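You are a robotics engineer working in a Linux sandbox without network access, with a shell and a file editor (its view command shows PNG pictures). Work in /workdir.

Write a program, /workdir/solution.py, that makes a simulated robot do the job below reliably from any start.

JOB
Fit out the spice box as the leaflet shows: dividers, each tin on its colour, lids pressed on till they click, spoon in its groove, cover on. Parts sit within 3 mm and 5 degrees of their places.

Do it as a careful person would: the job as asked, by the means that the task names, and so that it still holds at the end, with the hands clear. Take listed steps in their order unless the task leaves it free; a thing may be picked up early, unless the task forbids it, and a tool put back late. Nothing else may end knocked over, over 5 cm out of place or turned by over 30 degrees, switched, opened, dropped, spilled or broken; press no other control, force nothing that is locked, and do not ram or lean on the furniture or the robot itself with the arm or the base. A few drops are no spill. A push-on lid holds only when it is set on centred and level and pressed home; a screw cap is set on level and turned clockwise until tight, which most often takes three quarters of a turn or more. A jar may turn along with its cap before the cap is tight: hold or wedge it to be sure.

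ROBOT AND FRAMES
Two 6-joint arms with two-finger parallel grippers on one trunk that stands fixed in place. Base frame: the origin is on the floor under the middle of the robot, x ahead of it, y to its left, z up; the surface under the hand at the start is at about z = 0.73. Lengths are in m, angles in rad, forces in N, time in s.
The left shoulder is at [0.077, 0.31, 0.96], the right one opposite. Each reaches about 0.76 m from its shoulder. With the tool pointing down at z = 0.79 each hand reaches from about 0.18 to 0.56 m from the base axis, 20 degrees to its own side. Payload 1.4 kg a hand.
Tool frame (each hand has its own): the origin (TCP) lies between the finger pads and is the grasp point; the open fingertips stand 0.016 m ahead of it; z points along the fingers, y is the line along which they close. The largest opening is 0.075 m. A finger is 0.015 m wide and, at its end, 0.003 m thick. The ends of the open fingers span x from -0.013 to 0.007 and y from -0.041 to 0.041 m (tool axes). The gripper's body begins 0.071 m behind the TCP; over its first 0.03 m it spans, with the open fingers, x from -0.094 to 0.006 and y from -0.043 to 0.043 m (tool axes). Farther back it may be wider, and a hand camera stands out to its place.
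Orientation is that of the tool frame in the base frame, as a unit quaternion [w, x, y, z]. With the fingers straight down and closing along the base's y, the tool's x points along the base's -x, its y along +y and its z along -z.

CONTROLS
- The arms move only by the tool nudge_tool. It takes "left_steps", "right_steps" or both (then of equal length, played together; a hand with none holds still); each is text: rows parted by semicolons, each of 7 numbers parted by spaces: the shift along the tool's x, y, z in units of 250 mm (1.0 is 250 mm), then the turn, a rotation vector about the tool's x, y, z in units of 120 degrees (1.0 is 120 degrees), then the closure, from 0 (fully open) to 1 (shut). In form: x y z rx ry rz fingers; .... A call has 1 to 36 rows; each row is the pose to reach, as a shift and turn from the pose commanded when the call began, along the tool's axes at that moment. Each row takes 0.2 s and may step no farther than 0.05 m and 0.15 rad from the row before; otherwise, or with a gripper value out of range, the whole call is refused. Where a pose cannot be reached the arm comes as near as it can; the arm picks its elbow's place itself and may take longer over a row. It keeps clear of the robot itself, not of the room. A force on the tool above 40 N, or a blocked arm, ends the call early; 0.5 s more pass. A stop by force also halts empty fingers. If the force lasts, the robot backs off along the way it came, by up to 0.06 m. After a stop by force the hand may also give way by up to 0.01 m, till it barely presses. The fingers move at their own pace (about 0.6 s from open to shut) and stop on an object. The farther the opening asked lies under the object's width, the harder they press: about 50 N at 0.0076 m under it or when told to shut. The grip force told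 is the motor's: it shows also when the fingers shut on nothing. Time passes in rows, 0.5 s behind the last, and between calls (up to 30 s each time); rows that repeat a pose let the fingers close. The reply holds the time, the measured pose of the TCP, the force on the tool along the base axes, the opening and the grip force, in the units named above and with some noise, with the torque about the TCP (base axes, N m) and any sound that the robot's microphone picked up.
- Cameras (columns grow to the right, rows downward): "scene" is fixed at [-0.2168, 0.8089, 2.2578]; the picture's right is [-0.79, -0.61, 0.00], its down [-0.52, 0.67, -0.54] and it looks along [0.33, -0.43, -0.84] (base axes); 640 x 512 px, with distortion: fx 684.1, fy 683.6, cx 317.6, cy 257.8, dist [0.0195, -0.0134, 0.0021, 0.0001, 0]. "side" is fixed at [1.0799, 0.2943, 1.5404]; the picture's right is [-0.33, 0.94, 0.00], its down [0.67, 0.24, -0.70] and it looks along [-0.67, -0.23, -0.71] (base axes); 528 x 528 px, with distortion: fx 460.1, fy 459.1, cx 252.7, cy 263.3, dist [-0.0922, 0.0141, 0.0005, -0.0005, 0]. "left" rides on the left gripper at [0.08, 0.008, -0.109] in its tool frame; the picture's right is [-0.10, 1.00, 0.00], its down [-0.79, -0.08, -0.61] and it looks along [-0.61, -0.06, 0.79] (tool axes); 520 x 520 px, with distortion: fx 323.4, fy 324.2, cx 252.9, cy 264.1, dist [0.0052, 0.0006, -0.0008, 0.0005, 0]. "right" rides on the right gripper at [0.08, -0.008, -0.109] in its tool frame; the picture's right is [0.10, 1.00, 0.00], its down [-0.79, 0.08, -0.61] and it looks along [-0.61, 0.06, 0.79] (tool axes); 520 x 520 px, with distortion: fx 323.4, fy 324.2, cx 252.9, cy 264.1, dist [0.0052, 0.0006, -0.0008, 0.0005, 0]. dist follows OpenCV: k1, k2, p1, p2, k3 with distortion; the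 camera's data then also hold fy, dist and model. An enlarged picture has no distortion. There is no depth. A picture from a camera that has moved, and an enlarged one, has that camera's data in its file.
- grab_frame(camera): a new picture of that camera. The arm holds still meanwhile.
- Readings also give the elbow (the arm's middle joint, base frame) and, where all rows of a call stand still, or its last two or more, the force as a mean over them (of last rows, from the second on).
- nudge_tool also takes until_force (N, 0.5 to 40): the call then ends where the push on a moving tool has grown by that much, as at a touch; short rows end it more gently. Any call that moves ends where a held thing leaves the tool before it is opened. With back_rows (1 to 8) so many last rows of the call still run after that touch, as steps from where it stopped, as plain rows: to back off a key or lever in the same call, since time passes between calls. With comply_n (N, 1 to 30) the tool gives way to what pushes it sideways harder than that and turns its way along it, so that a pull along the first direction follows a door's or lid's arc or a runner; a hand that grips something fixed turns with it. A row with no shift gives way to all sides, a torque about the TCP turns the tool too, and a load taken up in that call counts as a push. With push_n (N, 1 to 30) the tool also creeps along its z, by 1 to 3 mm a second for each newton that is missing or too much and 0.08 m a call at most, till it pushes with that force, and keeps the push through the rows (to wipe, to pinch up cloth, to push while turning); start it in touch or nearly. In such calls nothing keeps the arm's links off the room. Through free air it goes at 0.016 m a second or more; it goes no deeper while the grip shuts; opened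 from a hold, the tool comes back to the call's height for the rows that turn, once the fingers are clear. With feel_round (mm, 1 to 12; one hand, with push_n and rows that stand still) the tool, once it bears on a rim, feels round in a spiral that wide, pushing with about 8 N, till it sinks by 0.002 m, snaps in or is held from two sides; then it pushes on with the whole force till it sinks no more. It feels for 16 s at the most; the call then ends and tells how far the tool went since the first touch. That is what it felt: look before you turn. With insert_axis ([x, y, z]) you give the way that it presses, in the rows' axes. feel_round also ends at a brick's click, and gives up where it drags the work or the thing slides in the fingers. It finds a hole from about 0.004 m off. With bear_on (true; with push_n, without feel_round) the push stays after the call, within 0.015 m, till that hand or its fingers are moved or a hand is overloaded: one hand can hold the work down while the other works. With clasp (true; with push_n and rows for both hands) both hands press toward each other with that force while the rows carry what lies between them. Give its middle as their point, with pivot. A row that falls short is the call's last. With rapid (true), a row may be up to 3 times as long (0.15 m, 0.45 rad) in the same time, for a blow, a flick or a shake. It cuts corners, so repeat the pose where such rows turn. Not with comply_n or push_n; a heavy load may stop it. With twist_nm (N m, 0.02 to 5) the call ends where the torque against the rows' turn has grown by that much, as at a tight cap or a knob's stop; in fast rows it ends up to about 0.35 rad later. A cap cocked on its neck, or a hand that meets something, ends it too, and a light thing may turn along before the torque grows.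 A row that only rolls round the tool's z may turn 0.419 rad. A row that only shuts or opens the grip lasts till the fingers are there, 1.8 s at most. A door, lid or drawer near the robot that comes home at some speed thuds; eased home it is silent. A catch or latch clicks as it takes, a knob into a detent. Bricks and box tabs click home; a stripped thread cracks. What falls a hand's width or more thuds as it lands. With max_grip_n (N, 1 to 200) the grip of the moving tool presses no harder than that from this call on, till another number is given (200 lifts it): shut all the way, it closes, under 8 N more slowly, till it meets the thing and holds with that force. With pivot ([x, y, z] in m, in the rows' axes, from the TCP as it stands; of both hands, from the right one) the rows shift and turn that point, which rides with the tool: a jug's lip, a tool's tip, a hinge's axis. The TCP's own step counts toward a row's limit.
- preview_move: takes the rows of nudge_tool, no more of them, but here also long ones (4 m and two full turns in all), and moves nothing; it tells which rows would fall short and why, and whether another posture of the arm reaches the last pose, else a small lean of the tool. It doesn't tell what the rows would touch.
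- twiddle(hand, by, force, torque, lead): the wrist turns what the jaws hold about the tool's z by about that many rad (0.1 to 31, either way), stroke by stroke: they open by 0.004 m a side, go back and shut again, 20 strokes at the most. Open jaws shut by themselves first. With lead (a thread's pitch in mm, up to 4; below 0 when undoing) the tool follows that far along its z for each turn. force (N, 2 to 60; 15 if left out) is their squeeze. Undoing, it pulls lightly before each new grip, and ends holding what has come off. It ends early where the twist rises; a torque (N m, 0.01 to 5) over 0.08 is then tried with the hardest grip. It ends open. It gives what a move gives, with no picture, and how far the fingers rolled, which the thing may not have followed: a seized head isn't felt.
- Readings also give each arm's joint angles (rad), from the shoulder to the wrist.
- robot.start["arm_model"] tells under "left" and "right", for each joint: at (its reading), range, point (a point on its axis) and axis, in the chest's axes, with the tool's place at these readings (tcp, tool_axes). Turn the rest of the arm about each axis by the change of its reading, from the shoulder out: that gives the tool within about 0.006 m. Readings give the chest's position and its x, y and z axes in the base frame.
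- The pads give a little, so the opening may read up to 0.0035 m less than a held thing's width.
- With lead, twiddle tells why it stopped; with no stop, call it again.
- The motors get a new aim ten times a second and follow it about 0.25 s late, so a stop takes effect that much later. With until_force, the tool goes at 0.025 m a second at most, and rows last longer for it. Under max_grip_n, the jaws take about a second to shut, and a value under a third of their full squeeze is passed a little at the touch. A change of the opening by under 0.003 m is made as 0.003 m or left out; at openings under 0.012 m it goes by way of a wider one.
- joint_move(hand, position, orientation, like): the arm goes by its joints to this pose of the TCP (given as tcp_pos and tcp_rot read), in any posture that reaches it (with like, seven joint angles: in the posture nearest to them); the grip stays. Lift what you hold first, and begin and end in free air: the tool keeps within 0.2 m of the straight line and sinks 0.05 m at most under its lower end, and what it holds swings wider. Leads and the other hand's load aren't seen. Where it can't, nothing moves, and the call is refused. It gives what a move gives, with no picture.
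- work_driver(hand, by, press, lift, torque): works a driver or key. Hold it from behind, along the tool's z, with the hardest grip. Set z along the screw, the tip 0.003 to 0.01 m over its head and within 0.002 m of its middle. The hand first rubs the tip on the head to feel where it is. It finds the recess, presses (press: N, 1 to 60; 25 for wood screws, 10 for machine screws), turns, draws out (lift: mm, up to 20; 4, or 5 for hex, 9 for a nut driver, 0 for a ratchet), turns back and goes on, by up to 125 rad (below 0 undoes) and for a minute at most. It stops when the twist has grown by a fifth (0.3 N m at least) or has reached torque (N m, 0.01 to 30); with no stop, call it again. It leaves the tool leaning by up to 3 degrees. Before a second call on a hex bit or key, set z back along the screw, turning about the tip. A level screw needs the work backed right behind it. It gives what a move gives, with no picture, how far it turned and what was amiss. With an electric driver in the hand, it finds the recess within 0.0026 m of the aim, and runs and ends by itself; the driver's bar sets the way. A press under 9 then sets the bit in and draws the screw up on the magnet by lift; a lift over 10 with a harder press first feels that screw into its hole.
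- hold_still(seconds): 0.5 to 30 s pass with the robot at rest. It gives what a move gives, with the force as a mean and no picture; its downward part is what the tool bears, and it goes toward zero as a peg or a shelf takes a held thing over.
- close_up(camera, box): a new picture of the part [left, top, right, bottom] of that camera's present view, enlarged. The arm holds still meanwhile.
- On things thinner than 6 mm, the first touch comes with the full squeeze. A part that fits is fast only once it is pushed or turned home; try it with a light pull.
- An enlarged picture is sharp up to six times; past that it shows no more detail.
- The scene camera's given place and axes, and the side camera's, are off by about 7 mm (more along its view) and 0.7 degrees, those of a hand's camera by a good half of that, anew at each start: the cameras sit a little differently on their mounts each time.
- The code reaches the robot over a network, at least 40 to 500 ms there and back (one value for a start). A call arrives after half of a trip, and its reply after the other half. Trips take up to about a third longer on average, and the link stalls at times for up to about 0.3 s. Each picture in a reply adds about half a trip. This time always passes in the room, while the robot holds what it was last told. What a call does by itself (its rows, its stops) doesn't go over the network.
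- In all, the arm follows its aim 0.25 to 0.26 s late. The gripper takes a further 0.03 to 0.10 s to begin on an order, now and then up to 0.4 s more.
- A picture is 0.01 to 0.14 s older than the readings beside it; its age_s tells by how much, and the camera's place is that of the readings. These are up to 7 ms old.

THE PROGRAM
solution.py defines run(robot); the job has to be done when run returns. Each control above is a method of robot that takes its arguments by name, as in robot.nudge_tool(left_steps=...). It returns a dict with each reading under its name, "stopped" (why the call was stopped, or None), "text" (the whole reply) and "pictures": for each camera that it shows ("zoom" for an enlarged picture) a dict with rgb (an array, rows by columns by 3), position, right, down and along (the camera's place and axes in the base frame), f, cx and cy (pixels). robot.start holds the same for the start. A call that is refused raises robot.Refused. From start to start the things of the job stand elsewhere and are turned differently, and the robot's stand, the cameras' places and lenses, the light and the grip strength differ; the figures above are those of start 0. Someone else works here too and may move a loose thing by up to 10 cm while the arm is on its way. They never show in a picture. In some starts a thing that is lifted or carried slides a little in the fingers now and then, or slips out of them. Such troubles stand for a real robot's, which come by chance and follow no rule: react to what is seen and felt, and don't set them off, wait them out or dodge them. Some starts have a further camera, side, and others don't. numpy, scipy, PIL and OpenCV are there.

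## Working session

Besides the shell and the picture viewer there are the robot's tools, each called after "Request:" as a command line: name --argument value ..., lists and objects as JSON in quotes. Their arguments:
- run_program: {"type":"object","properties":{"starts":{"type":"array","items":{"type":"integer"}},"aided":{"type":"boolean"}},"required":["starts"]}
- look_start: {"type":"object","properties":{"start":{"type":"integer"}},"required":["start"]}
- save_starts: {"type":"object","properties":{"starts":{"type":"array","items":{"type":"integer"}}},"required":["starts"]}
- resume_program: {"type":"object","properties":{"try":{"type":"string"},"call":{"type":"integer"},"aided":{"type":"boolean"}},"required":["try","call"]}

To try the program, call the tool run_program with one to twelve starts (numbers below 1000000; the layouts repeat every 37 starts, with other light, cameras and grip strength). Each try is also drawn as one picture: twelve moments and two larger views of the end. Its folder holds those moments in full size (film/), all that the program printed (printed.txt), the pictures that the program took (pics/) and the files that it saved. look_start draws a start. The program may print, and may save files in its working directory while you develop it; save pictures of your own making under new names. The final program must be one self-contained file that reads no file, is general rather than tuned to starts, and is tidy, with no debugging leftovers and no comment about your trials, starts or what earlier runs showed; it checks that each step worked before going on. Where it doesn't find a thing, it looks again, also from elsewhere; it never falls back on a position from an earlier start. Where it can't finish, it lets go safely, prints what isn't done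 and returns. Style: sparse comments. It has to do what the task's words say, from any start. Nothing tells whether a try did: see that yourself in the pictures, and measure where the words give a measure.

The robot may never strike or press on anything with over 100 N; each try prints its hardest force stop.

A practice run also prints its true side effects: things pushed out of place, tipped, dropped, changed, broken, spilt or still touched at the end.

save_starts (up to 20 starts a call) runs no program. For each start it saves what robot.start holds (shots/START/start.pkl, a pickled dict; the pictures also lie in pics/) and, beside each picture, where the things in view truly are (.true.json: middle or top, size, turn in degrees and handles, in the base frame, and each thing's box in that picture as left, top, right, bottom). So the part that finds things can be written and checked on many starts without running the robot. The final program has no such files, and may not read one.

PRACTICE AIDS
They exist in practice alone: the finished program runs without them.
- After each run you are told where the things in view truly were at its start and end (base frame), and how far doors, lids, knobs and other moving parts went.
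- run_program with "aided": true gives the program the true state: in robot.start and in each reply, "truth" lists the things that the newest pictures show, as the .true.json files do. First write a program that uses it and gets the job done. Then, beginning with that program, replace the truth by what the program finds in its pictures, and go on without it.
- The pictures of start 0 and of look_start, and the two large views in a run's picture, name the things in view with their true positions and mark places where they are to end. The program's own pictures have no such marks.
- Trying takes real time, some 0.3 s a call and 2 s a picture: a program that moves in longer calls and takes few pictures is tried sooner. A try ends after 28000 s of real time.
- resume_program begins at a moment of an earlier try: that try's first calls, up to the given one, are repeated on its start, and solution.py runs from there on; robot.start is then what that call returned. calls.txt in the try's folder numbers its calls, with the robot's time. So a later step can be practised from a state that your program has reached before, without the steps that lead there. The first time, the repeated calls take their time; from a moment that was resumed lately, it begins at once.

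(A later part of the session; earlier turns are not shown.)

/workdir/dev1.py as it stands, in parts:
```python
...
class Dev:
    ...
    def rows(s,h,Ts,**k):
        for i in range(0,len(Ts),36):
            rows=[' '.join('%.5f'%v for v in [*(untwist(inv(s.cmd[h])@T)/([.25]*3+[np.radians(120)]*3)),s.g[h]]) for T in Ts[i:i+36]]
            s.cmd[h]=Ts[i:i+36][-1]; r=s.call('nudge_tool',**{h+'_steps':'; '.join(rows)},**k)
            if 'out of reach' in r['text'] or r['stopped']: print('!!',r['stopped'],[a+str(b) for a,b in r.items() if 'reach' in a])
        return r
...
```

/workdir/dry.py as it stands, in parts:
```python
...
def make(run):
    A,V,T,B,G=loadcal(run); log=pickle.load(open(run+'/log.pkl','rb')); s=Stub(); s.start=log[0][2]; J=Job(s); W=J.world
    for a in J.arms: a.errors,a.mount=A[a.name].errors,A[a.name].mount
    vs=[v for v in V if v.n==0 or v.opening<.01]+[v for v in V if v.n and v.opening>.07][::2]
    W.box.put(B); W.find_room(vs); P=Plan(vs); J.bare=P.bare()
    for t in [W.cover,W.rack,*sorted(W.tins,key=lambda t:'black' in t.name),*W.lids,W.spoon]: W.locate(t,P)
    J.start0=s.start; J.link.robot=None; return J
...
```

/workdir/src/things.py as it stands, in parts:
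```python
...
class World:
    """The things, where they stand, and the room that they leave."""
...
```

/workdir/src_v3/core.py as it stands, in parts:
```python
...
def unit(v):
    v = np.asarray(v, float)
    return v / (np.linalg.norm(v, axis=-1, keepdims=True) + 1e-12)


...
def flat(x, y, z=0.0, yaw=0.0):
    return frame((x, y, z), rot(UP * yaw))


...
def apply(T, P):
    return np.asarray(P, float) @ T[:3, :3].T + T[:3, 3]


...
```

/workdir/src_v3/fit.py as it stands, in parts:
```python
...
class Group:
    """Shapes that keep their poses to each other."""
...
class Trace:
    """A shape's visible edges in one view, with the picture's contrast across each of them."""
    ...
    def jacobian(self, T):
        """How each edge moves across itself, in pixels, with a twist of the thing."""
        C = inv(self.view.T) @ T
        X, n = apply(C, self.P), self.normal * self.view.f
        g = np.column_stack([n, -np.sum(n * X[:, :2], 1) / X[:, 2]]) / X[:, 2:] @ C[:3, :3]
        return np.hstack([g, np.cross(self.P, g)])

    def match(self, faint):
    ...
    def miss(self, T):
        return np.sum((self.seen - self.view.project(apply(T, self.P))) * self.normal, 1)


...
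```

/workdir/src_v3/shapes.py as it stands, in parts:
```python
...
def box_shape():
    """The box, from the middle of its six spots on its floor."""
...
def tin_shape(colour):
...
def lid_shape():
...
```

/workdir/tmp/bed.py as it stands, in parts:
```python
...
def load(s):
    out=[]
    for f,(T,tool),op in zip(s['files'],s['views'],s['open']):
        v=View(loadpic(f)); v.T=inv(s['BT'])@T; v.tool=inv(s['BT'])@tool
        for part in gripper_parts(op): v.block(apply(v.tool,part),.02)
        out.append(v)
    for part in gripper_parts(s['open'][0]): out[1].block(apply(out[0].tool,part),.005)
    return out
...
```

```bash
cd /workdir && cat src/arm.py src/grasps.py
```

```text
from kin import *  #dev
from shapes import *  #dev

OPEN = 0.075
ROW = np.array([0.25] * 3 + [np.radians(120)] * 3)
MASSES = np.array([0, 1.4, 0.98, 0.46, 0.35, 0.7])
# Errors of an arm: six joint zeros, the give of four joints under load, and the place and tilt of its foot.
ERROR_MEAN = np.r_[np.radians([0, 0.26, -0.77, 0.3, 0, 0, 0.05, 0.13, 0.54, 1]), 0.002, -0.001, -0.0027, 0, -0.0145]
ERROR_SPREAD = np.r_[np.radians([0.5, 0.25, 0.3, 2.5, 2, 2.5, 0.02, 0.07, 0.1, 0.2]), 0.012, 0.004, 0.002, 0.004, 0.006]
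# How far each joint may rest from its aim, held by friction.
PLAY = np.radians([0.15, 0.25, 0.3, 0.48, 0.5, 0.53])

# The plate that carries the arms.
PLATE = np.array([[-0.3, -0.46, 0.79], [0.15, 0.46, 0.86]])
# How far each joint gives under a torque, per N m.
GIVE = np.radians([0.15, 0.22, 0.32, 6.0, 6.4, 5.7])


class Trouble(Exception):
    pass


class Missing(Trouble):
    def __init__(self, thing):
        super().__init__(f"the {thing.name} is not where it was")
        self.thing = thing


def raised(T, height):
    return frame(UP * height) @ T


class Link:
    """The robot, with its latest readings."""

    def __init__(self, robot):
        self.robot, self.last, self.sounds = robot, robot.start, ""

    def call(self, control, **arguments):
        try:
            reply = getattr(self.robot, control)(**arguments)
        except self.robot.Refused as refusal:
            raise Trouble(f"{control} was refused: {refusal}")
        if "left_tcp_pos" in reply:
            self.last = reply
        self.sounds += str(reply.get("heard") or "")
        return reply


class Arm:
    """One arm. Poses are true poses of the TCP unless they are called told."""

    def __init__(self, link, name):
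        self.link, self.name = link, name
        self.chain = Chain(link.last, name)
        self.mount = MOUNT[name]
        self.errors = ERROR_MEAN.copy()
        self.aim, self.unsure = self.told(), False
        self.lens, self.skew, self.holding = None, np.eye(4), 0
        self.closure = float(np.clip(1 - self.reading("opening") / OPEN, 0, 1))

    def reading(self, what):
        return self.link.last[f"{self.name}_{what}"]

    def told(self):
        return frame(self.reading("tcp_pos"), from_quat(self.reading("tcp_rot")))

    def sensitivity(self, told):
        """The tool's shift and turn, in base axes, for each of the arm's errors."""
        q = self.chain.joints(told)
        P, A, T = self.chain.axes(q)
        centres = np.array([P[0], (P[1] + P[2]) / 2, (P[2] + P[3]) / 2, (P[3] + P[4]) / 2, P[5],
                            apply(T, [-0.03, 0, -0.11])])
        torque = [A[i] @ np.cross(MASSES[i:] @ (centres[i:] - P[i]), -9.81 * UP) for i in range(1, 5)]
        J = np.vstack([np.cross(A, T[:3, 3] - P).T, A.T])
        tilt = np.vstack([np.cross(np.eye(3)[:2], T[:3, 3] - P[0]).T, np.eye(3)[:, :2]])
        return q, np.hstack([J, J[:, 1:5] * torque, np.eye(6)[:, :3], tilt]), np.array(torque)

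    def true(self, told):
        q, _, torque = self.sensitivity(told)
        e, foot = self.errors, frame(self.chain.point[0])
        bent = q + e[:6] + np.r_[0, e[6:10] * torque, 0]
        mounting = self.skew @ foot @ twist(np.r_[e[10:], 0]) @ inv(foot)
        return mounting @ self.chain.fk(bent) @ inv(self.chain.fk(q)) @ told

    def order(self, T):
        told = T
        for _ in range(3):
            told = told @ inv(self.true(told)) @ T
        return told

    def pose(self):
        return self.true(self.told())

    def posture(self, T):
        foot = frame(self.chain.point[0])
        return self.chain.joints(foot @ inv(foot @ twist(np.r_[self.errors[10:], 0])) @ T)

    def slack(self, T):
        q = self.posture(T)
        return min(self.chain.slack(q - self.errors[:6]), self.chain.slack(q) + 0.05)

    def span(self, T):
        """How far T is from the shoulder, seen from above."""
        return float(np.linalg.norm(T[:2, 3] - self.chain.base))

    def reaches(self, T, margin=0.06):
        return self.slack(T) > margin

    def berth(self, T, P):
        """The gap that the motors reckon between these points of the hand and the robot's plate or shoulder."""
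        if T[0, 3] > 0.32:
            return 0.05
        P = apply(self.chain.fk(self.posture(T) - self.errors[:6]), P)
        shoulder = np.maximum(np.linalg.norm(P[:, :2] - self.chain.base, axis=1) - 0.045, PLATE[1, 2] - P[:, 2])
        return float(np.minimum(np.maximum(PLATE[0] - P, P - PLATE[1]).max(1), shoulder).min())

    def within_reach(self, T):
        """T, drawn in toward the shoulder or pushed out as far as it takes to reach it."""
        out = np.r_[unit(T[:2, 3] - self.chain.base), 0]
        for shift in np.r_[0, np.outer(np.arange(0.005, 0.2, 0.005), [-1, 1]).ravel()]:
            if self.reaches(frame(out * shift) @ T):
                return frame(out * shift) @ T
        return None

    def nearest(self, T):
        T = self.within_reach(T)
        if T is None:
            raise Trouble(f"a pose is out of the {self.name} arm's reach")
        return T

    def route(self, A, B, step=0.035):
        """Poses from A to B that turn about the vertical as far as they can, so that a load stays upright."""
        w, _, _, z = to_quat(B[:3, :3] @ A[:3, :3].T)
        turn = wrap(2 * np.arctan2(z, w))
        for turn in (turn, turn - 2 * np.pi * np.sign(turn)):
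            rest = rotvec(A[:3, :3].T @ rot(-UP * turn) @ B[:3, :3])
            n = int(max(np.linalg.norm(B[:3, 3] - A[:3, 3]) / step, (abs(turn) + np.linalg.norm(rest)) / 0.13)) + 1
            path = [frame(A[:3, 3] + (B[:3, 3] - A[:3, 3]) * s, rot(UP * turn * s) @ A[:3, :3] @ rot(rest * s))
                    for s in np.arange(1, n) / n]
            path = [T if self.reaches(T, 0.02) else self.within_reach(T) for T in path]
            if all(T is not None for T in path):
                return path + [B]
        raise Trouble(f"the {self.name} arm finds no way")

    def send(self, aims):
        """Play told poses as rows."""
        rows = [self.aim]
        for T in aims:
            d = untwist(inv(rows[-1]) @ T)
            n = int(max(np.linalg.norm(d[:3]) / 0.045, np.linalg.norm(d[3:]) / 0.145)) + 1
            rows += [rows[-1] @ twist(d * k / n) for k in range(1, n + 1)]
        for first in range(1, len(rows), 36):
            part = rows[first:first + 36]
            text = "; ".join(" ".join(f"{v:.5f}" for v in [*untwist(inv(self.aim) @ T) / ROW, self.closure])
                             for T in part)
            reply = self.link.call("nudge_tool", **{f"{self.name}_steps": text})
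            self.aim, short = part[-1], reply["stopped"] or "out of reach" in reply["text"]
            if short:
                __import__("devkit").note("SHORT", reply["text"].split("\n")[0][:200])  #dev
                self.aim, self.unsure = self.told(), True
            if self.reading("opening") < self.holding:
                raise Trouble(f"the {self.name} hand has lost its hold")
            if reply["stopped"]:
                raise Trouble(reply["stopped"])
            if short:
                return

    def follow(self, path):
        self.send([self.order(T) for T in path])

    def move(self, T, step=0.035, rest=2):
        self.follow(self.route(self.true(self.aim), T, step) + [T] * rest)

    def sync(self):
        """In free air, give the aim anew where a stop or a push has left it unknown."""
        if self.unsure:
            with contextlib.suppress(Trouble):
                self.link.call("joint_move", hand=self.name, position=self.aim[:3, 3].tolist(),
                               orientation=to_quat(self.aim[:3, :3]), like=self.reading("joint angles"))
                self.unsure = False

    def shaken(self, aims, sizes):
        """Told poses with every joint swung to and fro by so many times its play."""
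        swing = PLAY * [1, 0.6, -0.6, 1, 1, 1]
        return [self.chain.fk(self.chain.joints(T) + swing * size * (-1) ** (k // 2))
                for k, (T, size) in enumerate(zip(aims, sizes))]

    def wrist_turns(self, point, shift, yaw=0.0):
        """Turns of the three wrist joints that shift a point of the tool sideways and turn it about the vertical."""
        J = self.chain.jacobian(self.chain.joints(self.aim))
        J[:3] += np.cross(J[3:].T, self.aim[:3, :3] @ point).T
        return np.r_[0, 0, 0, np.linalg.solve(J[[0, 1, 5], 3:], np.r_[shift[:2], yaw])]

    def wiggle(self, aims, point, axes, sizes):
        """Go through told poses while the wrist sways a point along two level axes and about the vertical."""
        k = np.arange(1, len(aims) + 1)
        turns = np.array([self.wrist_turns(point, axes[:3, 0]), self.wrist_turns(point, axes[:3, 1]),
                          self.wrist_turns(point, 0 * UP, 1)])
        waves = np.sin(2 * np.pi * np.outer(k, [1 / 4.3, 1 / 8, 1 / 5.5])) * sizes @ turns
        fade = np.minimum((len(aims) - k) / 6, 1)
        self.send([self.chain.fk(self.chain.joints(T) + w * f) for T, w, f in zip(aims, waves, fade)])

    def line(self, shift, step):
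        n = int(np.linalg.norm(shift) / step) + 1
        return [frame(shift * k / n) @ self.aim for k in range(1, n + 1)]

    def slide(self, shift, step=0.004):
        self.send(self.line(np.asarray(shift, float), step))

    def lag(self, T):
        """T, moved out by as much as the hand trails inward on its way down."""
        return frame(0.0016 * np.r_[unit(T[:2, 3] - self.chain.base), 0]) @ T

    def descend(self, T, height):
        """Come down on T from this height, with the joints freed of their friction and their lag made up for."""
        top = self.nearest(raised(T, height))
        path = [self.order(P) for P in self.route(self.true(self.aim), top, 0.015)]
        path += self.shaken([path[-1]] * 9, np.linspace(2.5, 0, 9))
        self.send(path + [self.order(self.lag(P)) for P in self.route(top, T, 0.005)])

    def trim(self, T, point=(0, 0, 0), level=0.0007, upright=np.inf, tries=6):
        """Bring a point of the tool to where T has it: sideways by the light wrist joints, in height by the shoulder."""
        last = np.zeros(6)
        for attempt in range(tries + 1):
            now = self.pose()
            miss = np.r_[apply(T, point) - apply(now, point), rotvec(T[:3, :3] @ now[:3, :3].T)[2]]
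            high = abs(miss[2]) > upright
            if attempt == tries or (np.hypot(*miss[:2]) < level and abs(miss[3]) < 6 * level and not high):
                return miss
            q, aim = np.array(self.reading("joint angles"))[JOINTS], self.chain.joints(self.aim)
            J = self.chain.jacobian(q)
            J[:3] += np.cross(J[3:].T, now[:3, :3] @ point).T
            rows, joints = ([0, 1, 2, 3], [1, 3, 4, 5]) if high else ([0, 1, 3], [3, 4, 5])
            turn = np.zeros(6)
            turn[joints] = np.clip(np.linalg.solve(J[[0, 1, 2, 5]][np.ix_(rows, joints)], miss[rows]), -0.03, 0.03)
            way = np.sign(turn) * (np.abs(turn) > 0.001)
            ahead = np.where(way == last, np.clip(way * (aim - q), 0.8 * PLAY, 2 * PLAY), 0.8 * PLAY)
            goal, last = np.where(way != 0, q + turn + way * ahead, aim), np.where(way != 0, way, last)
            self.send([self.chain.fk(aim + (goal - aim) * s) for s in (0.6, 1)])

    def pressing(self, aim, point, force):
        """The aim that makes a point of the tool, at rest under this aim, press straight down with this force."""
        q = self.chain.joints(aim)
        J = self.chain.jacobian(q)
        return self.chain.fk(q - GIVE * force * (J[2] + np.cross(J[3:].T, aim[:3, :3] @ point)[:, 2]))

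    def grip(self, opening):
        self.closure = float(np.clip(1 - opening / OPEN, 0, 1))
        self.send([self.aim] * 2)

    def look(self, box=None):
        if box is None:
            view = self.lens = View(self.link.call("grab_frame", camera=self.name)["pictures"][self.name])
        else:
            view = View(self.link.call("close_up", camera=self.name, box=box)["pictures"]["zoom"])
        view.arm, view.opening = self, self.reading("opening")
        self.place(view)
        return view

    def zoom(self, P):
        """An enlarged picture of the points P."""
        uv = self.lens.pixels(apply(inv(self.pose() @ self.mount), P))
        half = np.clip(np.ptp(uv, axis=0).max() / 2 + 4, 44, 250)
        centre = np.clip((uv.min(0) + uv.max(0)) / 2, half, self.lens.w - half)
        return self.look([int(v) for v in (*(centre - half), *(centre + half))])

    def place(self, view):
        """Give a view its true pose and mark what the gripper hides."""
        view.tool = self.true(view.told @ inv(MOUNT[self.name]))
        view.T = view.tool @ self.mount
        view.blocked[:] = 0
        for part in gripper_parts(view.opening):
            view.block(apply(view.tool, part), 0.02)
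from arm import *  #dev
from things import *  #dev
from plan0 import *  #dev

LEANS = np.radians(np.arange(-30, 56, 5))
TIP = np.array([0, 0, 0.0157])


class Grasp:
    """The tool's pose in a thing's frame, with the thing's width there and the opening to come with."""

    def __init__(self, T, width=0.0, wide=0.0, cost=0.0):
        self.T, self.width, self.wide, self.loose, self.cost = T, width, wide, min(width + 0.008, wide), cost
        self.lean = np.arccos(-T[2, 2])


def pinch(x, foot, yaw, lean, width, wide, cost=0.0):
    """A grasp at x along the thing, with the fingertips' lowest corner at the height foot."""
    R = pointing(yaw, lean)
    height = foot + 0.0052 * np.cos(lean) + 0.0055 * abs(np.sin(lean))
    cost += 4 * lean ** 2 + 30 * max(abs(lean) - 0.45, 0) ** 2
    return Grasp(frame([x, 0, height] - R @ [0, 0, 0.0105], R), width, wide, cost)


def grasps_for(thing):
    if thing.kind == "divider":
        best = 0.072 - thing.radius
        return [pinch(x, 0.004, 0, lean, 0.005, 0.019, 25 * abs(x - best) + 4 * lean ** 2) for lean in LEANS[2:-4]
                for x in best + np.arange(-0.05, 0.021, 0.01) if abs(x) < 0.7 * thing.radius]
    if thing.kind == "tin":
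        return [pinch(0, 0.0305, 0, lean, 0.047, 0.066) for lean in LEANS]
    if thing.kind == "lid":
        return [pinch(0, 0.0112, 0, lean, 0.0143, 0.032) for lean in LEANS]
    if thing.kind == "spoon":
        ways = [*itertools.product(np.arange(-0.035, 0.02, 0.01), turns(2), LEANS[:-3]), (-0.046, 0, 0.7), (-0.046, 0, 0.8)]
        return [pinch(x, 0, yaw, lean, 0.006, 0.02, 20 * abs(x - 0.005)) for x, yaw, lean in ways]
    return [pinch(0, 0.0555, yaw, lean, 0.0224, 0.045, 4 * lean ** 2) for yaw in turns(18) for lean in LEANS[3:-4]]


def strokes(arm, thing):
    """Ways to draw a thing nearer: the first pose of what draws it, its shifts from there, and the cost.

    The shut fingers draw the box from behind its near wall.
    The spoon rakes a lid in by its knob, which it holds in the hollow between bowl and handle.
    """
    out = np.r_[unit(thing.T[:2, 3] - arm.chain.base), 0]
    bearing, found = np.arctan2(out[1], out[0]), []
    if thing.kind == "box":
        inner = -thing.T[:2, :2].T @ out[:2]
        point = apply(thing.T, np.r_[inner * np.min([0.073, 0.043] / np.abs(inner)), 0.014])
        for lean, length in itertools.product((0.2, 0.3, 0.4), (0.05, 0.035)):
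            R = pointing(bearing, lean)
            found.append((frame(point - R @ TIP, R), np.outer([0.25, 0.5, 0.75, 1], -length * out), lean - 40 * length))
        return found
    for side, skew, pitch, length in itertools.product((1, -1), (0, 0.15, -0.15, 0.35, -0.35), (0, 0.07), (0.075, 0.055, 0.035)):
        knob = flat(*thing.T[:3, 3] + UP * 0.012, bearing + skew)
        legs = (np.outer([0, 0.2, 0.5, 0.75, 1], [-length, side * length, 0]) + [0, side * 0.012, 0]) @ knob[:3, :3].T
        S = knob @ frame(R=rot([0, -pitch, 0])) @ flat(-0.015, -side * 0.018)
        found.append((S, legs, 30 * arm.span(frame(legs[-1]) @ thing.T) - 20))
    return found


def stroke_effort(world, arm, thing, T, legs):
    """What speaks against a stroke of the hand from T, and against the thing's way before it."""
    (P, room), others = hand_points(0.0), world.others(thing, world.spoon)
    outline = apply(thing.T, thing.shape.rows[::3, 0]) * [1, 1, 0] + UP * (TABLE + 0.002)
    cost = strain(arm, T, 0.02) + strain(arm, frame(legs[-1]) @ T, 0.02) + world.misgiving(T)
    for way in (legs[-1], legs[-3], np.zeros(3)) if np.isfinite(cost) else ():
        gap = world.clearance(apply(frame(way) @ T, P), room, thing, world.spoon)
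        free = min(world.distance(outline + way, others).min(), (outline + way)[:, 1].min() - world.wall - 0.01)
        if gap < 0.002 or way.any() and free < 0.002:
            return np.inf
        cost += 50 * (max(0.008 - gap, 0) + max(0.008 - free, 0))
    return cost


def best_stroke(world, arm, thing, hold):
    """The cost, the tool's first pose and the shifts of the best stroke; hold is the tool's pose in what draws."""
    best = np.inf, None, None
    for S, legs, cost in sorted(strokes(arm, thing), key=lambda stroke: stroke[2]):
        if cost < best[0]:
            best = min(best, (cost + stroke_effort(world, arm, thing, S @ hold, legs), S @ hold, legs), key=lambda b: b[0])
    return best


def lookouts(world, arm, point):
    """Two poses from which an arm sees this point of the table from different sides."""
    bearing, found = np.arctan2(*(point[:2] - arm.chain.base)[::-1]), []
    for side in (0.45, -0.45):
        poses = [gazing(arm, point, pointing(bearing + side * share, lean), 0.33)
                 for lean in sorted(np.arange(-0.4, 0.8, 0.1), key=abs) for share in (1, 0.4)]
        found += [T for T in poses if T[2, 3] > TABLE + 0.14 and T[0, 3] > 0.22 and world.headroom(T) > 0.03
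                  and strain(arm, T, 0) < 0.5][:1]
    return found


def strain(arm, T, care):
    """What speaks against the posture that holds the tool at T; infinite where it is out of reach."""
    idle = PARK["right" if arm.name == "left" else "left"]
    if np.linalg.norm(apply(T, [[0, 0, 0], [0.08, 0, -0.11], [0, 0, -0.2]])[:, :2] - idle[:2], axis=1).min() < 0.2:
        return np.inf
    slack = arm.slack(T)
    if slack > 0.05:
        slack = min(slack, arm.slack(raised(T, 0.03)) + 0.02)
    if slack < 0.05:
        return np.inf
    q = arm.posture(T)
    bend = 2 * np.arccos(min(np.cos(arm.chain.bend(q) / 2) + 0.012, 0.997))
    return 30 * max(0.2 - slack, 0) ** 2 + 0.05 * q[5] ** 2 + care * (1 / np.sin(min(bend, np.pi / 2)) - 1) ** 2


def efforts(world, arm, thing, grasps, T, placing, before=None):
    """For each grasp of a thing at T: the least cost, and the pose in which the hand then has the thing.

    Grasps that failed `before` are passed over. Near the robot, a flat thing may be rolled a little in taking it.
    """
    rolls = (0, -0.08, 0.08, -0.16, 0.16) if thing.kind in ("divider", "spoon") and T[0, 3] < 0.3 and not placing else (0,)
    stances = [(20 * roll ** 2, thing.stand(T) @ frame(R=rot(UP * yaw) @ rot([roll, 0, 0])))
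               for yaw in thing.symmetry for roll in rolls]
    found = [(np.inf, None)] * len(grasps)
    for k, grasp in enumerate(grasps):
        if before and before[k][1] is None:
            continue
        P, room = hand_points(grasp.loose if placing else grasp.wide)
        best = found[k]
        for cost, S in sorted(((c + strain(arm, S @ grasp.T, 2.0 if placing else 0.4), S) for c, S in stances),
                              key=lambda s: s[0]):
            if cost >= best[0]:
                break
            gap, berth = world.clearance(apply(S @ grasp.T, P), room, thing), arm.berth(S @ grasp.T, P)
            if gap > 0.001 and berth > -0.005:
                cost += 150 * max(0.005 - gap, 0) + 120 * max(0.018 - berth, 0) + world.misgiving(S @ grasp.T)
                best = min(best, (cost, S), key=lambda b: b[0])
        found[k] = best
    return found


class Trip:
    """The cheapest way for one arm to bring a thing from one pose to another, given the efforts at both."""

    def __init__(self, arm, thing, grasps, picks, places, care=1.0):
        costs = [care * g.cost + a[0] + b[0] for g, a, b in zip(grasps, picks, places)]
        k = int(np.argmin(costs))
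        self.arm, self.thing, self.cost, self.grasp = arm, thing, costs[k], grasps[k]
        self.source, self.target = picks[k][1], places[k][1]
        self.final, self.inside, self.errand, self.faults = False, False, None, 0

    def goal(self, height=0.0, offset=np.eye(4)):
        """The tool's pose that holds the thing so high over its seat."""
        return raised(self.box.T @ self.seat @ offset @ inv(self.held), height)
```

```bash
cd /workdir && cat tmp/bed.py tmp/acc.py tmp/t1.py devkit.py; du -sh runs; ls runs | tail -12; df -h . | tail -1
```

```text
"""samples of things at rest in the box, with truth"""
from tmp.rp import *
from tmp.acc import recs, boxof, NAMES
OFF=.018
def samples(pat,tags=('rests',)):
    for d in sorted(glob.glob(f'/workdir/runs/{pat}*')):
        P=Player(d); L=P.L
        for r in recs(d):
            tag,c,name,arm,seat,X,BT,sup,views,riders=r
            if tag not in tags: continue
            tr=L[c][2]['truth']; B=boxof(tr)
            if B is None: continue
            B=B@flat(0,OFF-.01825)
            true=[]
            for t in tr:
                p=apply(inv(B),t['centre'])
                if abs(p[0])>.08 or not -.09<p[1]<.05 or p[2]>.05: continue
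                if t['name']=='tin lid' and abs(p[2]-.047)<.002: true.append(('lid',min(SPOTS,key=lambda c:np.hypot(*(p[:2]-SPOTS[c]))),p[:2]))
                elif t['name'].endswith(' tin'): true.append(('tin',NAMES[t['name'].split()[0]],p[:2]))
                elif 'divider' in t['name']: true.append(('div',t['name'],p[:2]))
            k=c
            while 'left_opening' not in L[k][2]: k-=1
            other='left' if arm=='right' else 'right'
            yield dict(run=d[-11:],c=c,name=name,arm=arm,seat=seat,X=X,BT=BT,views=views,riders=riders,true=true,files=(P.pic[c-1],P.pic[c]),open=(L[k][2][arm+'_opening'],L[k][2][other+'_opening']))
def load(s):
    out=[]
    for f,(T,tool),op in zip(s['files'],s['views'],s['open']):
        v=View(loadpic(f)); v.T=inv(s['BT'])@T; v.tool=inv(s['BT'])@tool
        for part in gripper_parts(op): v.block(apply(v.tool,part),.02)
        out.append(v)
    for part in gripper_parts(s['open'][0]): out[1].block(apply(out[0].tool,part),.005)
    return out
if __name__=='__main__':
    S=list(samples('043')); pickle.dump(S,open('/workdir/tmp/bed.pkl','wb')); print(len(S))
    D=[(s['run'],n,p) for s in S for k,n,p in s['true'] if k=='div']
    for n in('long','short'): print(n,np.mean([p for r,m,p in D if n in m],0)*1e3, np.mean([abs(p) for r,m,p in D if n in m],0)*1e3)
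    print(S[20]['riders'].keys())
import sys; sys.path.insert(0,'/workdir')
from devkit import *; from job import *
NAMES=dict(cinnamon='red',ginger='yellow',cardamom='green',fennel='blue',pepper='black',cloves='purple')
def recs(d):
    f=open(d+'/rec.pkl','rb'); out=[]
    while True:
        try: out.append(pickle.load(f))
        except EOFError: return out
def boxof(tr):
    b=[t for t in tr if t['name']=='spice box']
    return None if not b else flat(*b[0]['centre'][:2],TABLE+FLOOR,np.radians(b[0]['yaw']))@flat(0,.01825)
def true_off(tr,B,kind,xy):
    c=[apply(inv(B),t['centre']) for t in tr if (t['name']=='tin lid' if kind=='lid' else t['name'].endswith(' tin') if kind=='tin' else kind in t['name'])]
    c=[p for p in c if np.hypot(*(p[:2]-xy))<.02]
    return (c[0]-np.r_[xy,{'lid':.047,'tin':.021,'spoon':.023,'divider':.013}[kind]])*1e3 if c else None
if __name__=='__main__':
  for d in sorted(glob.glob(f'/workdir/runs/{sys.argv[1]}*')):
    L=pickle.load(open(d+'/log.pkl','rb')); R=recs(d); print('==',d[-8:]); last=None; E=[]
    for r in R:
        tag,c,name,arm,seat,X,BT,sup,views,riders=r
        kind='lid' if 'lid' in name else name.split()[-1]
        tr=L[c][2].get('truth'); B=boxof(tr)
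        if B is None: continue
        est=(seat@X)[:3,3]-seat[:3,3]; t=true_off(tr,B,kind,seat[:2,3])
        if tag=='rests' and kind!='divider' and t is not None:
            eye=[unit(apply(inv(BT),v[0][:3,3])) for v in views]
            f=lambda v:'%5.1f %5.1f %4.1f'%tuple(v)
            print('%-10s c%4d %s'%((kind[0]+' '+name.replace('lid of the ',''))[:10],c,arm[0]),'obs',f(last[0]),'true',f(last[1]) if last[1] is not None else '','| rests',f(est*1e3),'true',f(t),'| err %5.1f %5.1f'%tuple(est[:2]*1e3-t[:2]),'%.2f'%sup)
        last=est*1e3,t
    print('eyes',np.round(eye,1).tolist())
from tmp.rp import *
import job as jb
run,ck,stop=sys.argv[1],sys.argv[2],int(sys.argv[3])
J=replay(run,ck,stop+1); W=J.world
def snap(s,fits):
    if s.link.robot.count()!=stop: return
    ims={}; k=4
    for f in fits:
        i=0
        for t in f.traces:
            v=t.view; c=v.project(apply(s.world.box.T@s.trip.seat,[0,0,.02]))
            im=ims.setdefault(id(v),[cv2.resize(np.ascontiguousarray((255*(v.img[:,:,::-1]/255)**.6).astype(np.uint8)),None,fx=k,fy=k,interpolation=cv2.INTER_CUBIC),c])[0]
            g=f.good[i:i+len(t.P)]; i+=len(t.P)
            uv=v.project(apply(f.T if f is fits[-1] else s.world.box.T,t.P))
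            for (u,w),ok in zip(uv*k+(k-1)/2,g): cv2.circle(im,(int(round(u)),int(round(w))),2,((0,255,0) if ok else (255,0,255)) if f is fits[-1] else ((255,255,0) if ok else (0,0,255)),-1)
    out=[]
    for im,c in ims.values():
        c=np.clip(c*k,500,len(im)-500).astype(int); out.append(im[c[1]-500:c[1]+500,c[0]-500:c[0]+500])
    cv2.imwrite('/workdir/tmp/a.png',np.hstack(out)); print(s.said)
jb.snap=snap
with until(): J.work()
import sys; sys.path.insert(0,'/workdir'); sys.path.insert(0,'/workdir/src')
import pickle, time
class Rec:
    """logs every call"""
    def __init__(s,robot):
        s._r=robot; s.base=0; s.start=robot.start; s.Refused=robot.Refused
        s.log=[('start',{},{k:v for k,v in robot.start.items() if k!='pictures'},0)]; s.t0=time.time()
    def __getattr__(s,name):
        def f(**k):
            r=getattr(s._r,name)(**k)
            s.log.append((name,k,{a:b for a,b in r.items() if a!='pictures'},time.time()-s.t0)); return r
        return f
    def count(s): return len(s.log)-1+s.base
    def save(s): pickle.dump(s.log,open('log.pkl','wb'))
import os, glob, traceback, numpy as np
np.set_printoptions(precision=1,suppress=True,linewidth=170)
def key(r): return '_'.join('%.4f'%v for v in [r['t']/100,*r['left_tcp_pos'],*r['right_tcp_pos']])
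def checkpoint(job,name):
    """pickle the job with the number of calls made so far"""
    R=job.link.robot
    if R.log[-1][0] in('grab_frame','close_up'): job.link.call('hold_still',seconds=.5)
    job.debug=None
    if job.trip is not None: job.trip.views=None
    job.__dict__.pop('after',None)
    for a in job.arms:
        if a.lens is not None: a.lens=__import__('copy').copy(a.lens); a.lens.rgb=a.lens.img=a.lens.tones=a.lens.blocked=None
    job.link.robot=None; last=job.link.last; job.link.last={k:v for k,v in last.items() if k not in('pictures','truth')}
    n=len(R.log)-1+R.base; os.makedirs('/workdir/ck',exist_ok=True)
    pickle.dump((job,n,name),open(f'/workdir/ck/{key(last)}.pkl','wb')); job.link.robot=R; job.link.last=last
    print(f'{name}@{n}',end=' ',flush=True)
def restore(R):
    if R.start['t']==0: return None
    vec=lambda k:np.array(k.split('_'),float); me=vec(key(R.start))
    f=min(glob.glob('/workdir/ck/*.pkl'),key=lambda f:np.linalg.norm(vec(os.path.basename(f)[:-4])-me)); print('restored, off by %.4f'%np.linalg.norm(vec(os.path.basename(f)[:-4])-me))
    job,R.base,name=pickle.load(open(f,'rb')); job.link.robot=R; job.link.last=R.start; job.stage=name; return job
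def mm(d): return ' '.join(f'{v:.1f}' for v in np.r_[np.asarray(d[:3])*1e3,np.degrees(d[3:])])
def harness(f):
    def run(robot):
        R=Rec(robot)
        try: f(R)
        except Exception: print('\n'.join(traceback.format_exc().splitlines()[-7:]))
        finally: R.save()
    return run
def refresh(J):
    """take shapes, grasps and the like from the current code"""
    import job
    class S: start=J.start0; Refused=Exception
    N=job.Job(S())
    for a,b in zip(J.world.things,N.world.things):
        for k,v in b.__dict__.items():
            if k not in('T','done','riders','last','tin','fast','tries') and not (a.kind=='lid' and k in('seat','name')) or k not in a.__dict__: a.__dict__[k]=v
    for a,b in [(J,N),(J.link,N.link),(J.world,N.world),*zip(J.arms,N.arms)]:
        for k,v in b.__dict__.items(): a.__dict__.setdefault(k,v)
    for a in J.arms:
        if a.lens is None: a.look()
def begin(R):
    import job
    J=restore(R)
    if J is None:
        J=job.Job(R); J.start0={k:v for k,v in R.start.items() if k not in('pictures','truth')}; J.survey(); checkpoint(J,'S')
    else: refresh(J)
    job.Job.after=lambda s,t: t.done and checkpoint(s,t.kind[0]+str(s.world.parts.index(t)))
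    return J

def note(*words): print(*words,file=open('notes.txt','a'))
def snap(job,fits):
    import cv2
    from core import apply
    ims={}
    for f in fits:
        k=0
        for t in getattr(f,'traces',[]):
            im=ims.setdefault(id(t.view),np.ascontiguousarray((255*(t.view.img[:,:,::-1]/255)**.75).astype(np.uint8)))
            g=f.good[k:k+len(t.P)] if f.count else np.zeros(len(t.P),bool); k+=len(t.P)
            uv=t.view.project(apply(f.T,t.P)) if f is fits[-1] else t.uv
            for (u,v),ok in zip(np.rint(uv).astype(int),g):
                if 0<=v<im.shape[0] and 0<=u<im.shape[1]: im[v,u]=((0,255,0) if ok else (255,0,255)) if f is fits[-1] else ((255,255,0) if ok else (0,0,255))
    if ims: cv2.imwrite('d%04d.png'%job.link.robot.count(),np.hstack([cv2.resize(i,(520,520)) for i in ims.values()]))
def which(R):
    d=[np.linalg.norm(np.r_[R.start['left_tcp_pos'],R.start['right_tcp_pos']]-v) for v in np.load('/workdir/tmp/homes.npy')]
    return int(np.argmin(d))
8.0G	runs
042_start20
042_start23
042_start34
042_start8
043_start11
043_start13
043_start20
043_start23
043_start27
043_start34
043_start5
043_start9
/dev/vda        252G   11G   71G  13% /
```

```bash
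cd /workdir && cat tmp/rp.py | head -60; cat src/plan0.py; cat > tmp/ev.py <<'EOF'
from tmp.bed import *
S=pickle.load(open('/workdir/tmp/bed.pkl','rb'))
W=World()
DIV=[(d.shape,d.seat) for d in W.dividers]
def items(s):
    """(kind, colour, estimated pose, true xy) of what stands in the box"""
    out=[]; R=dict(s['riders']); R[s['name']]=(s['seat']@s['X'],True)
    for c in SPOTS:
        for kind,name,z in(('lid',f'lid of the {c} tin',NECK),('tin',f'{c} tin',0)):
            if name in R:
                t=[p for k,n,p in s['true'] if n==c and k==kind] or [p for k,n,p in s['true'] if n==c and k!='div']
                out.append((kind,c,flat(*R[name][0][:2,3],z),t[0] if t else None)); break
    return out
def scene(s,its,tin,lid,skip=None):
    out=[]
    for kind,c,T,t in its:
        if c==skip: continue
        out.append((tin[c],flat(*T[:2,3])))
        if kind=='lid': out.append((lid,T))
    return out
def evaluate(tag,box=None,tin=None,lid=None,divs=0,riders=0,step=2,sig=([.003]*3+[.01]*3),keep=False,both=False,reach=(0.003,0.0015,0.001),show=False):
    box=box or box_shape(); tin=tin or {c:tin_shape(c) for c in SPOTS}; lid=lid or lid_shape(); E=[]
    for s in S[::step]:
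        its=items(s)
        if not its or 'divider' in s['name']: continue
        V=load(s); sc=scene(s,its,tin,lid)
        if not keep:
            for v in V:
                g=Group([(box,np.eye(4))]+DIV*divs+sc*riders)
                f=Fit([v],g,np.eye(4),sig,DIV*(1-divs)+sc*(1-riders),None,reach); v.T=inv(f.T)@v.T
        for kind,c,T,t in its:
            if t is None: continue
            oth=[(box,np.eye(4))]+DIV+scene(s,its,tin,lid,c); row=[]
            sh=tin[c] if kind=='tin' else Group([(lid,np.eye(4))]+[(tin[c],flat(0,0,-NECK))]*both)
            for vs in(V,V[:1],V[1:]):
                f=Fit(vs,sh,T,[.002,.002,.00005,.0005,.0005,.001],oth,[.003,.003,0,0,0,0],FINE,.03)
                row+=list((f.T[:2,3]-t)*1e3 if f.count>25 and f.support>.4 else [np.nan]*2)
            E.append((kind,s['run'],s['c'],c,row,[unit(v.T[:2,3]-t) for v in V]))
    for kind in('tin','lid'):
        A=np.array([e[4] for e in E if e[0]==kind]); D=np.array([e[5] for e in E if e[0]==kind]); txt=''
        for k,n in enumerate(('both','own','far')):
            a=A[:,2*k:2*k+2]; r=np.hypot(*a.T); ok=~np.isnan(r); d=unit(D.sum(1)) if k==0 else D[:,k-1]
            txt+=' | %s n%d toward %.2f rms %.2f p95 %.2f max %.1f'%(n,ok.sum(),np.nanmean(np.sum(a*d,1)),np.sqrt(np.nanmean(r**2)),np.nanpercentile(r,95),np.nanmax(r))
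        print(tag.ljust(12),kind,'mean %.2f %.2f'%tuple(np.nanmean(A[:,:2],0)),txt,flush=True)
    return E
if __name__=='__main__':
    import time; t=time.time()
    evaluate('as is',keep=True); print(time.time()-t)
    evaluate('box only')
    evaluate('box+div',divs=1)
    evaluate('all',divs=1,riders=1)
EOF
./py tmp/ev.py
```

```text
"""replay a recorded run offline from a checkpoint: J=replay('036_start21','s0',stop) ; then call J.work() inside `with until():`"""
import sys; sys.path.insert(0,'/workdir')
from devkit import *; from job import *; import devkit, json, contextlib
class Stop(BaseException): pass
def loadpic(f):
    p=json.load(open(f[:-4]+'.json')); p['rgb']=cv2.imread(f)[:,:,::-1].copy(); return p
class Player:
    Refused=type('Refused',(Exception,),{})
    def __init__(s,d):
        s.L=pickle.load(open(d+'/log.pkl','rb')); s.d=d
        s.base=int([l for l in open(d+'/calls.txt') if l[0].isdigit()][-1].split()[0])-(len(s.L)-1)
        fs=sorted((f for f in glob.glob(d+'/pics/*.png') if '/000_' not in f),key=lambda f:int(os.path.basename(f).split('_')[0]))
        idx=[i for i,l in enumerate(s.L) if l[0] in('grab_frame','close_up')]; fs=fs[len(fs)-len(idx):]
        s.pic=dict(zip(idx,fs)); s.i=0; s.stop=1e9; s.start=s.L[0][2]; s.log=[('start',)]
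    def count(s): return s.i+s.base
    def __getattr__(s,name):
        def f(**k):
            if s.count()>=s.stop or s.i+1>=len(s.L): raise Stop
            if s.L[s.i+1][0]=='hold_still' and name!='hold_still': s.i+=1
            s.i+=1; n,kk,r,_=s.L[s.i]
            if n!=name: print('diverged at',s.count(),n,name); raise Stop
            r=dict(r)
            if s.i in s.pic: r['pictures']={'zoom' if n=='close_up' else k['camera']:loadpic(s.pic[s.i])}
            return r
        return f
def replay(run,name=None,stop=1e9,start=None):
    """name: checkpoint name, or None for the run's beginning; start: use the latest checkpoint before this call"""
    d=glob.glob(f'/workdir/runs/{run}*')[0]; P=Player(d); P.stop=stop
    os.makedirs('/workdir/tmp/rp',exist_ok=True); os.chdir('/workdir/tmp/rp'); [os.remove(f) for f in glob.glob('*')]
    Job.after=lambda *a:None
    if name is None and start is None:
        J=Job(P); return J
    found=[]
    for i,l in enumerate(P.L):
        if 'left_tcp_pos' in l[2] and os.path.exists(f'/workdir/ck/{key(l[2])}.pkl'):
            J,n,nm=pickle.load(open(f'/workdir/ck/{key(l[2])}.pkl','rb'))
            if nm==name or name is None and n<=start: found.append((J,n))
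    J,n=found[-1]; P.i=n-P.base; J.link.robot=P
    for a in J.arms:
        if a.lens is None: a.lens=1
    devkit.refresh(J); return J
@contextlib.contextmanager
def until():
    try: yield
    except Stop: pass
def notes(): print(open('notes.txt').read())
from arm import *  #dev

SURVEY = {"left": [(0.3, 0.1, 0.2), (0.3, 0.1, -0.15), (-0.4, -0.3, -0.15), (-0.4, -0.3, 0.3), (-0.9, -0.8, 0.1)],
          "right": [(0.2, -0.25, 0.3), (0.2, -0.1, -0.15), (0.8, 0.5, -0.15), (0.8, 0.3, 0.3), (0.8, 0.8, 0.25)]}
PARK = {"left": (0.27, 0.43, 1.0), "right": (0.29, -0.31, 1.0)}
WATCH = {"left": (0.29, 0.47, 1.05), "right": (0.28, -0.28, 1.05)}
SEARCH = [(0.33, 0.42), (0.52, 0.42), (0.3, 0.15), (0.5, 0.15), (0.3, -0.08), (0.55, -0.08), (0.3, -0.3), (0.58, -0.3)]


def survey_pose(arm, bearing, yaw, lean):
    r = 0.29 + 0.2 * lean
    return frame(np.r_[arm.chain.base + r * np.array([np.cos(bearing), np.sin(bearing)]), 0.97], pointing(yaw, lean))


def park_pose(arm):
    return frame(PARK[arm.name], pointing(0, 0.1))


def watch_pose(arm, point):
    eye = np.array(WATCH[arm.name])
    way = point - eye
    R = pointing(np.arctan2(way[1], way[0]), np.arctan2(np.hypot(*way[:2]), -way[2]) - 0.32)
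    return frame(eye - R @ arm.mount[:3, 3], R)


def gazing(arm, point, R, distance, row=130):
    """The tool's pose with these axes from which its camera has the point in the given row."""
    ray = R @ arm.mount[:3, :3] @ unit([0, (row - 264) / 324, 1])
    return frame(point - distance * ray - R @ arm.mount[:3, 3], R)


def calibration_poses(arm, centre, count):
    """Poses that see the box and together tell the most about the arm's errors."""
    rng = np.random.default_rng(0)
    bearing = np.arctan2(*(centre[:2] - arm.chain.base)[::-1])
    poses = []
    for yaw, lean, side, distance in rng.uniform([-1.7, -0.25, -0.5, 0.25], [1.7, 0.55, 0.5, 0.36], (1500, 4)):
        T = gazing(arm, centre, pointing(bearing + yaw, lean) @ rot([side, 0, 0]), distance)
        steep = (T @ arm.mount)[2, 3] - centre[2] > 0.72 * distance
        if steep and T[2, 3] > TABLE + 0.14 and 0.27 < T[0, 3] < centre[0] + 0.02 and arm.reaches(T, 0.12):
            poses.append(T)
    rows = [arm.sensitivity(T)[1] * ERROR_SPREAD / np.repeat([0.0007, 0.002], 3)[:, None] for T in poses[:120]]
    info, chosen = np.eye(len(ERROR_SPREAD)), []
    for _ in range(count):
        best = int(np.argmax([np.linalg.slogdet(info + J.T @ J)[1] for J in rows]))
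        J = rows.pop(best)
        info += J.T @ J
        chosen.append(poses.pop(best))
    return sorted(chosen, key=lambda T: arm.chain.joints(T)[5])
as is        tin mean -0.31 0.16  | both n235 toward -0.24 rms 0.97 p95 1.71 max 2.7 | own n219 toward 0.10 rms 1.18 p95 2.07 max 3.4 | far n230 toward 0.38 rms 1.06 p95 1.83 max 2.8
as is        lid mean -0.15 -0.07  | both n146 toward -0.14 rms 1.12 p95 2.06 max 2.4 | own n137 toward -0.10 rms 1.21 p95 2.09 max 3.3 | far n172 toward 0.56 rms 1.15 p95 1.86 max 2.8
38.28792452812195
box only     tin mean -0.02 -0.21  | both n235 toward 0.31 rms 0.94 p95 1.74 max 2.6 | own n221 toward 0.56 rms 1.22 p95 2.30 max 3.3 | far n230 toward 0.87 rms 1.21 p95 1.99 max 2.6
box only     lid mean 0.06 -0.22  | both n157 toward 0.22 rms 1.07 p95 1.92 max 3.0 | own n143 toward 0.14 rms 1.08 p95 2.08 max 3.1 | far n172 toward 1.03 rms 1.35 p95 2.13 max 2.9
box+div      tin mean 0.05 -0.21  | both n234 toward 0.49 rms 1.05 p95 1.82 max 2.5 | own n216 toward 0.61 rms 1.20 p95 2.07 max 3.3 | far n228 toward 1.05 rms 1.37 p95 2.20 max 2.8
box+div      lid mean 0.11 -0.26  | both n159 toward 0.35 rms 0.97 p95 1.81 max 2.2 | own n145 toward 0.20 rms 0.97 p95 1.63 max 2.7 | far n171 toward 1.19 rms 1.48 p95 2.18 max 3.4
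all          tin mean -0.10 -0.04  | both n234 toward 0.13 rms 0.88 p95 1.55 max 2.1 | own n218 toward 0.34 rms 1.10 p95 1.99 max 3.2 | far n230 toward 0.75 rms 1.14 p95 1.98 max 2.4
all          lid mean -0.04 -0.18  | both n151 toward 0.07 rms 1.00 p95 1.81 max 2.3 | own n140 toward 0.00 rms 1.04 p95 1.93 max 2.3 | far n172 toward 0.79 rms 1.26 p95 2.11 max 2.7
```

```bash
cd /workdir && cat > tmp/res.py <<'EOF'
from tmp.ev import *
import copy, collections
def split(make,*a):
    """one shape per call of outline/ring/corners"""
    marks=[]; depth=[0]
    def wrap_(n):
        f=getattr(Shape,n)
        def g(self,*a,**k):
            i=len(self.rows); depth[0]+=1; f(self,*a,**k); depth[0]-=1
            if not depth[0]: marks.append((n,a,k,i,len(self.rows)))
        return f,g
    old={}
    for n in('outline','ring','corners','line'): old[n],g=wrap_(n); setattr(Shape,n,g)
    s=make(*a)
    for n,f in old.items(): setattr(Shape,n,f)
    out=[]
    for n,a,k,i,j in marks:
        t=copy.copy(s); t.rows=s.rows[i:j]; t.walls=[]
        out.append((f'{n[:4]} '+('r%.1f z%.1f'%(a[0]*1e3,a[1]*1e3) if n=='ring' else 'x%.1f y%.1f z%.1f'%(a[0][0][0]*1e3,a[0][0][1]*1e3,a[1]*1e3) if n!='line' else ''),t,k.get('at',(0,0))))
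    for w in s.walls:
        t=copy.copy(s); t.rows=s.rows[:0]; t.walls=[w]; out.append(('wall r%.1f'%(w[0]*1e3),t,(0,0)))
    return out
def analyse(mbox=box_shape,mtin=tin_shape,mlid=lid_shape,step=2,reach=.0012):
    box,lid,tin=mbox(),mlid(),{c:mtin(c) for c in SPOTS}
    B,L,T_={'box':split(mbox)},{'lid':split(mlid)},{c:split(mtin,c) for c in SPOTS}
    R=collections.defaultdict(list)
    for s in S[::step]:
        its=items(s)
        if not its or 'divider' in s['name'] or any(t is None for *_,t in its): continue
        its=[(k,c,flat(*t,T[2,3]),t) for k,c,T,t in its]; V=load(s); sc=scene(s,its,tin,lid)
        for iv,v in enumerate(V):
            f=Fit([v],Group([(box,np.eye(4))]+DIV+sc),np.eye(4),[.003]*3+[.01]*3,(),None); v.T=inv(f.T)@v.T
            jobs=[('box',B['box'],np.eye(4),DIV+sc)]
            for k,c,T,t in its:
                oth=[(box,np.eye(4))]+DIV+scene(s,its,tin,lid,c)
                if k=='tin': jobs.append(('tin',T_[c],T,oth))
                else: jobs+=[('lid',L['lid'],T,oth),('tinL',T_[c],flat(*t),oth+[(lid,T)])]
            for what,parts,T,oth in jobs:
                for name,sh,at in parts:
                    t=Trace(v,sh,T,oth,reach)
                    if not len(t.P): continue
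                    t.match(.04); m=t.miss(T)/t.scale*1e3; J=t.jacobian(T)[:,:3]/t.scale[:,None]
                    out=t.P*[1,1,0]-np.r_[at,0]
                    if what=='box' and 'ring' not in name:
                        lo,hi=sh.rows[:,0,:2].min(0),sh.rows[:,0,:2].max(0); q=(t.P[:,:2]-(lo+hi)/2)/((hi-lo)/2); out=np.c_[np.sign(q)*(np.abs(q)>.9999),0*m]
                    out=unit(out); face=out@unit((apply(inv(T),v.T[:3,3])-t.P.mean(0))*[1,1,0])
                    R[what+' '+name].append(np.c_[m,np.sum(J*out,1),J[:,2],t.found,face,0*m+iv,1e3/t.scale])
    for k,r in R.items():
        r=np.vstack(r); txt=''
        for iv in(0,1):
            for nm,sel in(('near',r[:,4]>.5),('side',abs(r[:,4])<=.5),('far',r[:,4]<-.5)):
                a=r[sel&(r[:,5]==iv)]
                if len(a)<60: txt+=' '*24; continue
                g=a[a[:,3]>0]; m=g[:,0]*np.sign(g[:,1])
                txt+=' %5d %3.0f%% %5.2f ±%.2f'%(len(a),100*len(g)/len(a),np.median(m),1.48*np.median(abs(m-np.median(m))))+' '
            txt+='|'
        print(k.ljust(32),txt)
    print('mm/px',[np.median(np.vstack(R[k])[np.vstack(R[k])[:,5]==i][:,6]) for i in(0,1)])
if __name__=='__main__':
    print(' '*32,'outward residual in mm: own near, side, far | observer near, side, far'); analyse()
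EOF
./py tmp/res.py
```

```text
                                 outward residual in mm: own near, side, far | observer near, side, far
box ring r22.7 z0.0                  78  96%  0.04 ±0.29    382  98%  0.11 ±0.26    562 100%  0.12 ±0.20 |                                                   585  99%  0.05 ±0.17 |
box outl x-87.8 y-57.8 z0.0          86  34% -0.11 ±0.12    680  48% -0.02 ±0.47    498  94% -0.03 ±0.15 |                           110  76%  0.00 ±0.22    348  99% -0.02 ±0.16 |
box outl x-87.7 y-57.8 z28.0       2705  34% -0.03 ±0.92   1250  85%  0.04 ±0.46   1387  93% -0.37 ±0.39 |  3026  38%  0.52 ±0.82   4041  57% -0.00 ±0.77    937  99% -0.22 ±0.24 |
box outl x-62.1 y-94.3 z28.0        941  95%  0.07 ±0.51   1581  99% -0.03 ±0.35   1095 100% -0.16 ±0.39 |  1130  99% -0.05 ±0.33   3586 100% -0.04 ±0.21   1306 100% -0.16 ±0.23 |
box outl x-93.2 y-99.8 z27.8                                185  99%  0.20 ±0.36   2407  96%  0.01 ±0.23 |                          1264 100%  0.35 ±0.42   2538  89%  0.03 ±0.20 |
box outl x-99.4 y-106.0 z20.0      1593  74% -0.03 ±0.34   1702  84% -0.02 ±0.19    263 100% -0.18 ±0.31 |  4106  96%  0.02 ±0.16   3602  42%  0.04 ±0.89                         |
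tin ring r23.7 z31.5               2145  96%  0.10 ±0.63    369  95% -0.40 ±0.80                         |  2225  95%  0.36 ±0.39    811  90% -0.05 ±0.88                         |
tin ring r21.2 z42.0               3014  96% -0.03 ±0.42   2999  96% -0.22 ±0.50   2857  94% -0.50 ±0.53 |  3605  97% -0.13 ±0.33   3509  98% -0.11 ±0.52   3265  97% -0.55 ±0.36 |
tin ring r22.4 z42.0               3009  99%  0.09 ±0.58   3003  95% -0.02 ±0.62   2853  93% -0.06 ±0.59 |  3604 100%  0.15 ±0.49   3523  94% -0.01 ±0.59   3254  97%  0.05 ±0.38 |
tin wall r23.7                                             4469  51% -0.12 ±1.03                         |                          2911  60% -0.42 ±0.79                         |
box outl x-93.2 y-99.8 z27.0        899  97%  0.13 ±0.32   1070  94%  0.14 ±0.51                         |  3833  99% -0.69 ±0.29   3055  99%  0.04 ±0.20                         |
box outl x-99.4 y-106.0 z-10.0      229  96% -0.18 ±0.36    537  86%  0.06 ±0.50                         |  4106  97% -0.08 ±0.48   2859  96% -0.47 ±0.55                         |
box corn x-99.4 y-106.0 z-10.0                              178 100%  0.14 ±0.30    105 100%  0.18 ±0.28 |   224  96% -0.16 ±1.10   1960  98%  0.07 ±0.29                         |
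tin ring r23.7 z7.5                 273  98%  0.10 ±0.47     60  98% -0.02 ±0.49                         |                                                                        |
lid ring r24.6 z8.5                3461  96%  0.16 ±0.43   3471  81%  0.47 ±0.43   3479  82%  0.28 ±0.48 |  4525  97%  0.52 ±0.35   4372  83%  0.47 ±0.49   3199  85%  0.23 ±0.36 |
lid ring r7.2 z23.3                                         599  97% -0.05 ±0.38   1079  97% -0.05 ±0.33 |                           682  92% -0.38 ±0.61   1304  90% -0.08 ±0.61 |
lid ring r6.0 z8.5                  701  76% -0.69 ±0.53    174  87% -0.60 ±0.37                         |   895  60%  0.32 ±0.63    315  55% -0.73 ±0.52                         |
lid wall r7.2                                              1060  99%  0.07 ±0.37                         |                          1326  97%  0.00 ±0.56                         |
tinL ring r23.7 z31.5               239  97%  0.22 ±0.36                                                 |  1497  99%  0.39 ±0.40    114  93%  0.11 ±0.56                         |
tinL wall r23.7                                            1549  61% -0.17 ±0.89                         |                          1538  62% -0.53 ±0.71                         |
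tinL ring r23.7 z7.5                295  97%  0.02 ±0.41     70  94% -0.11 ±0.41                         |                                                                        |
mm/px [np.float64(0.6247364541415639), np.float64(nan)]
numpy/_core/fromnumeric.py:3860: RuntimeWarning: Mean of empty slice.
  return _methods._mean(a, axis=axis, dtype=dtype,
numpy/_core/_methods.py:144: RuntimeWarning: invalid value encountered in scalar divide
  ret = ret.dtype.type(ret / rcount)
```

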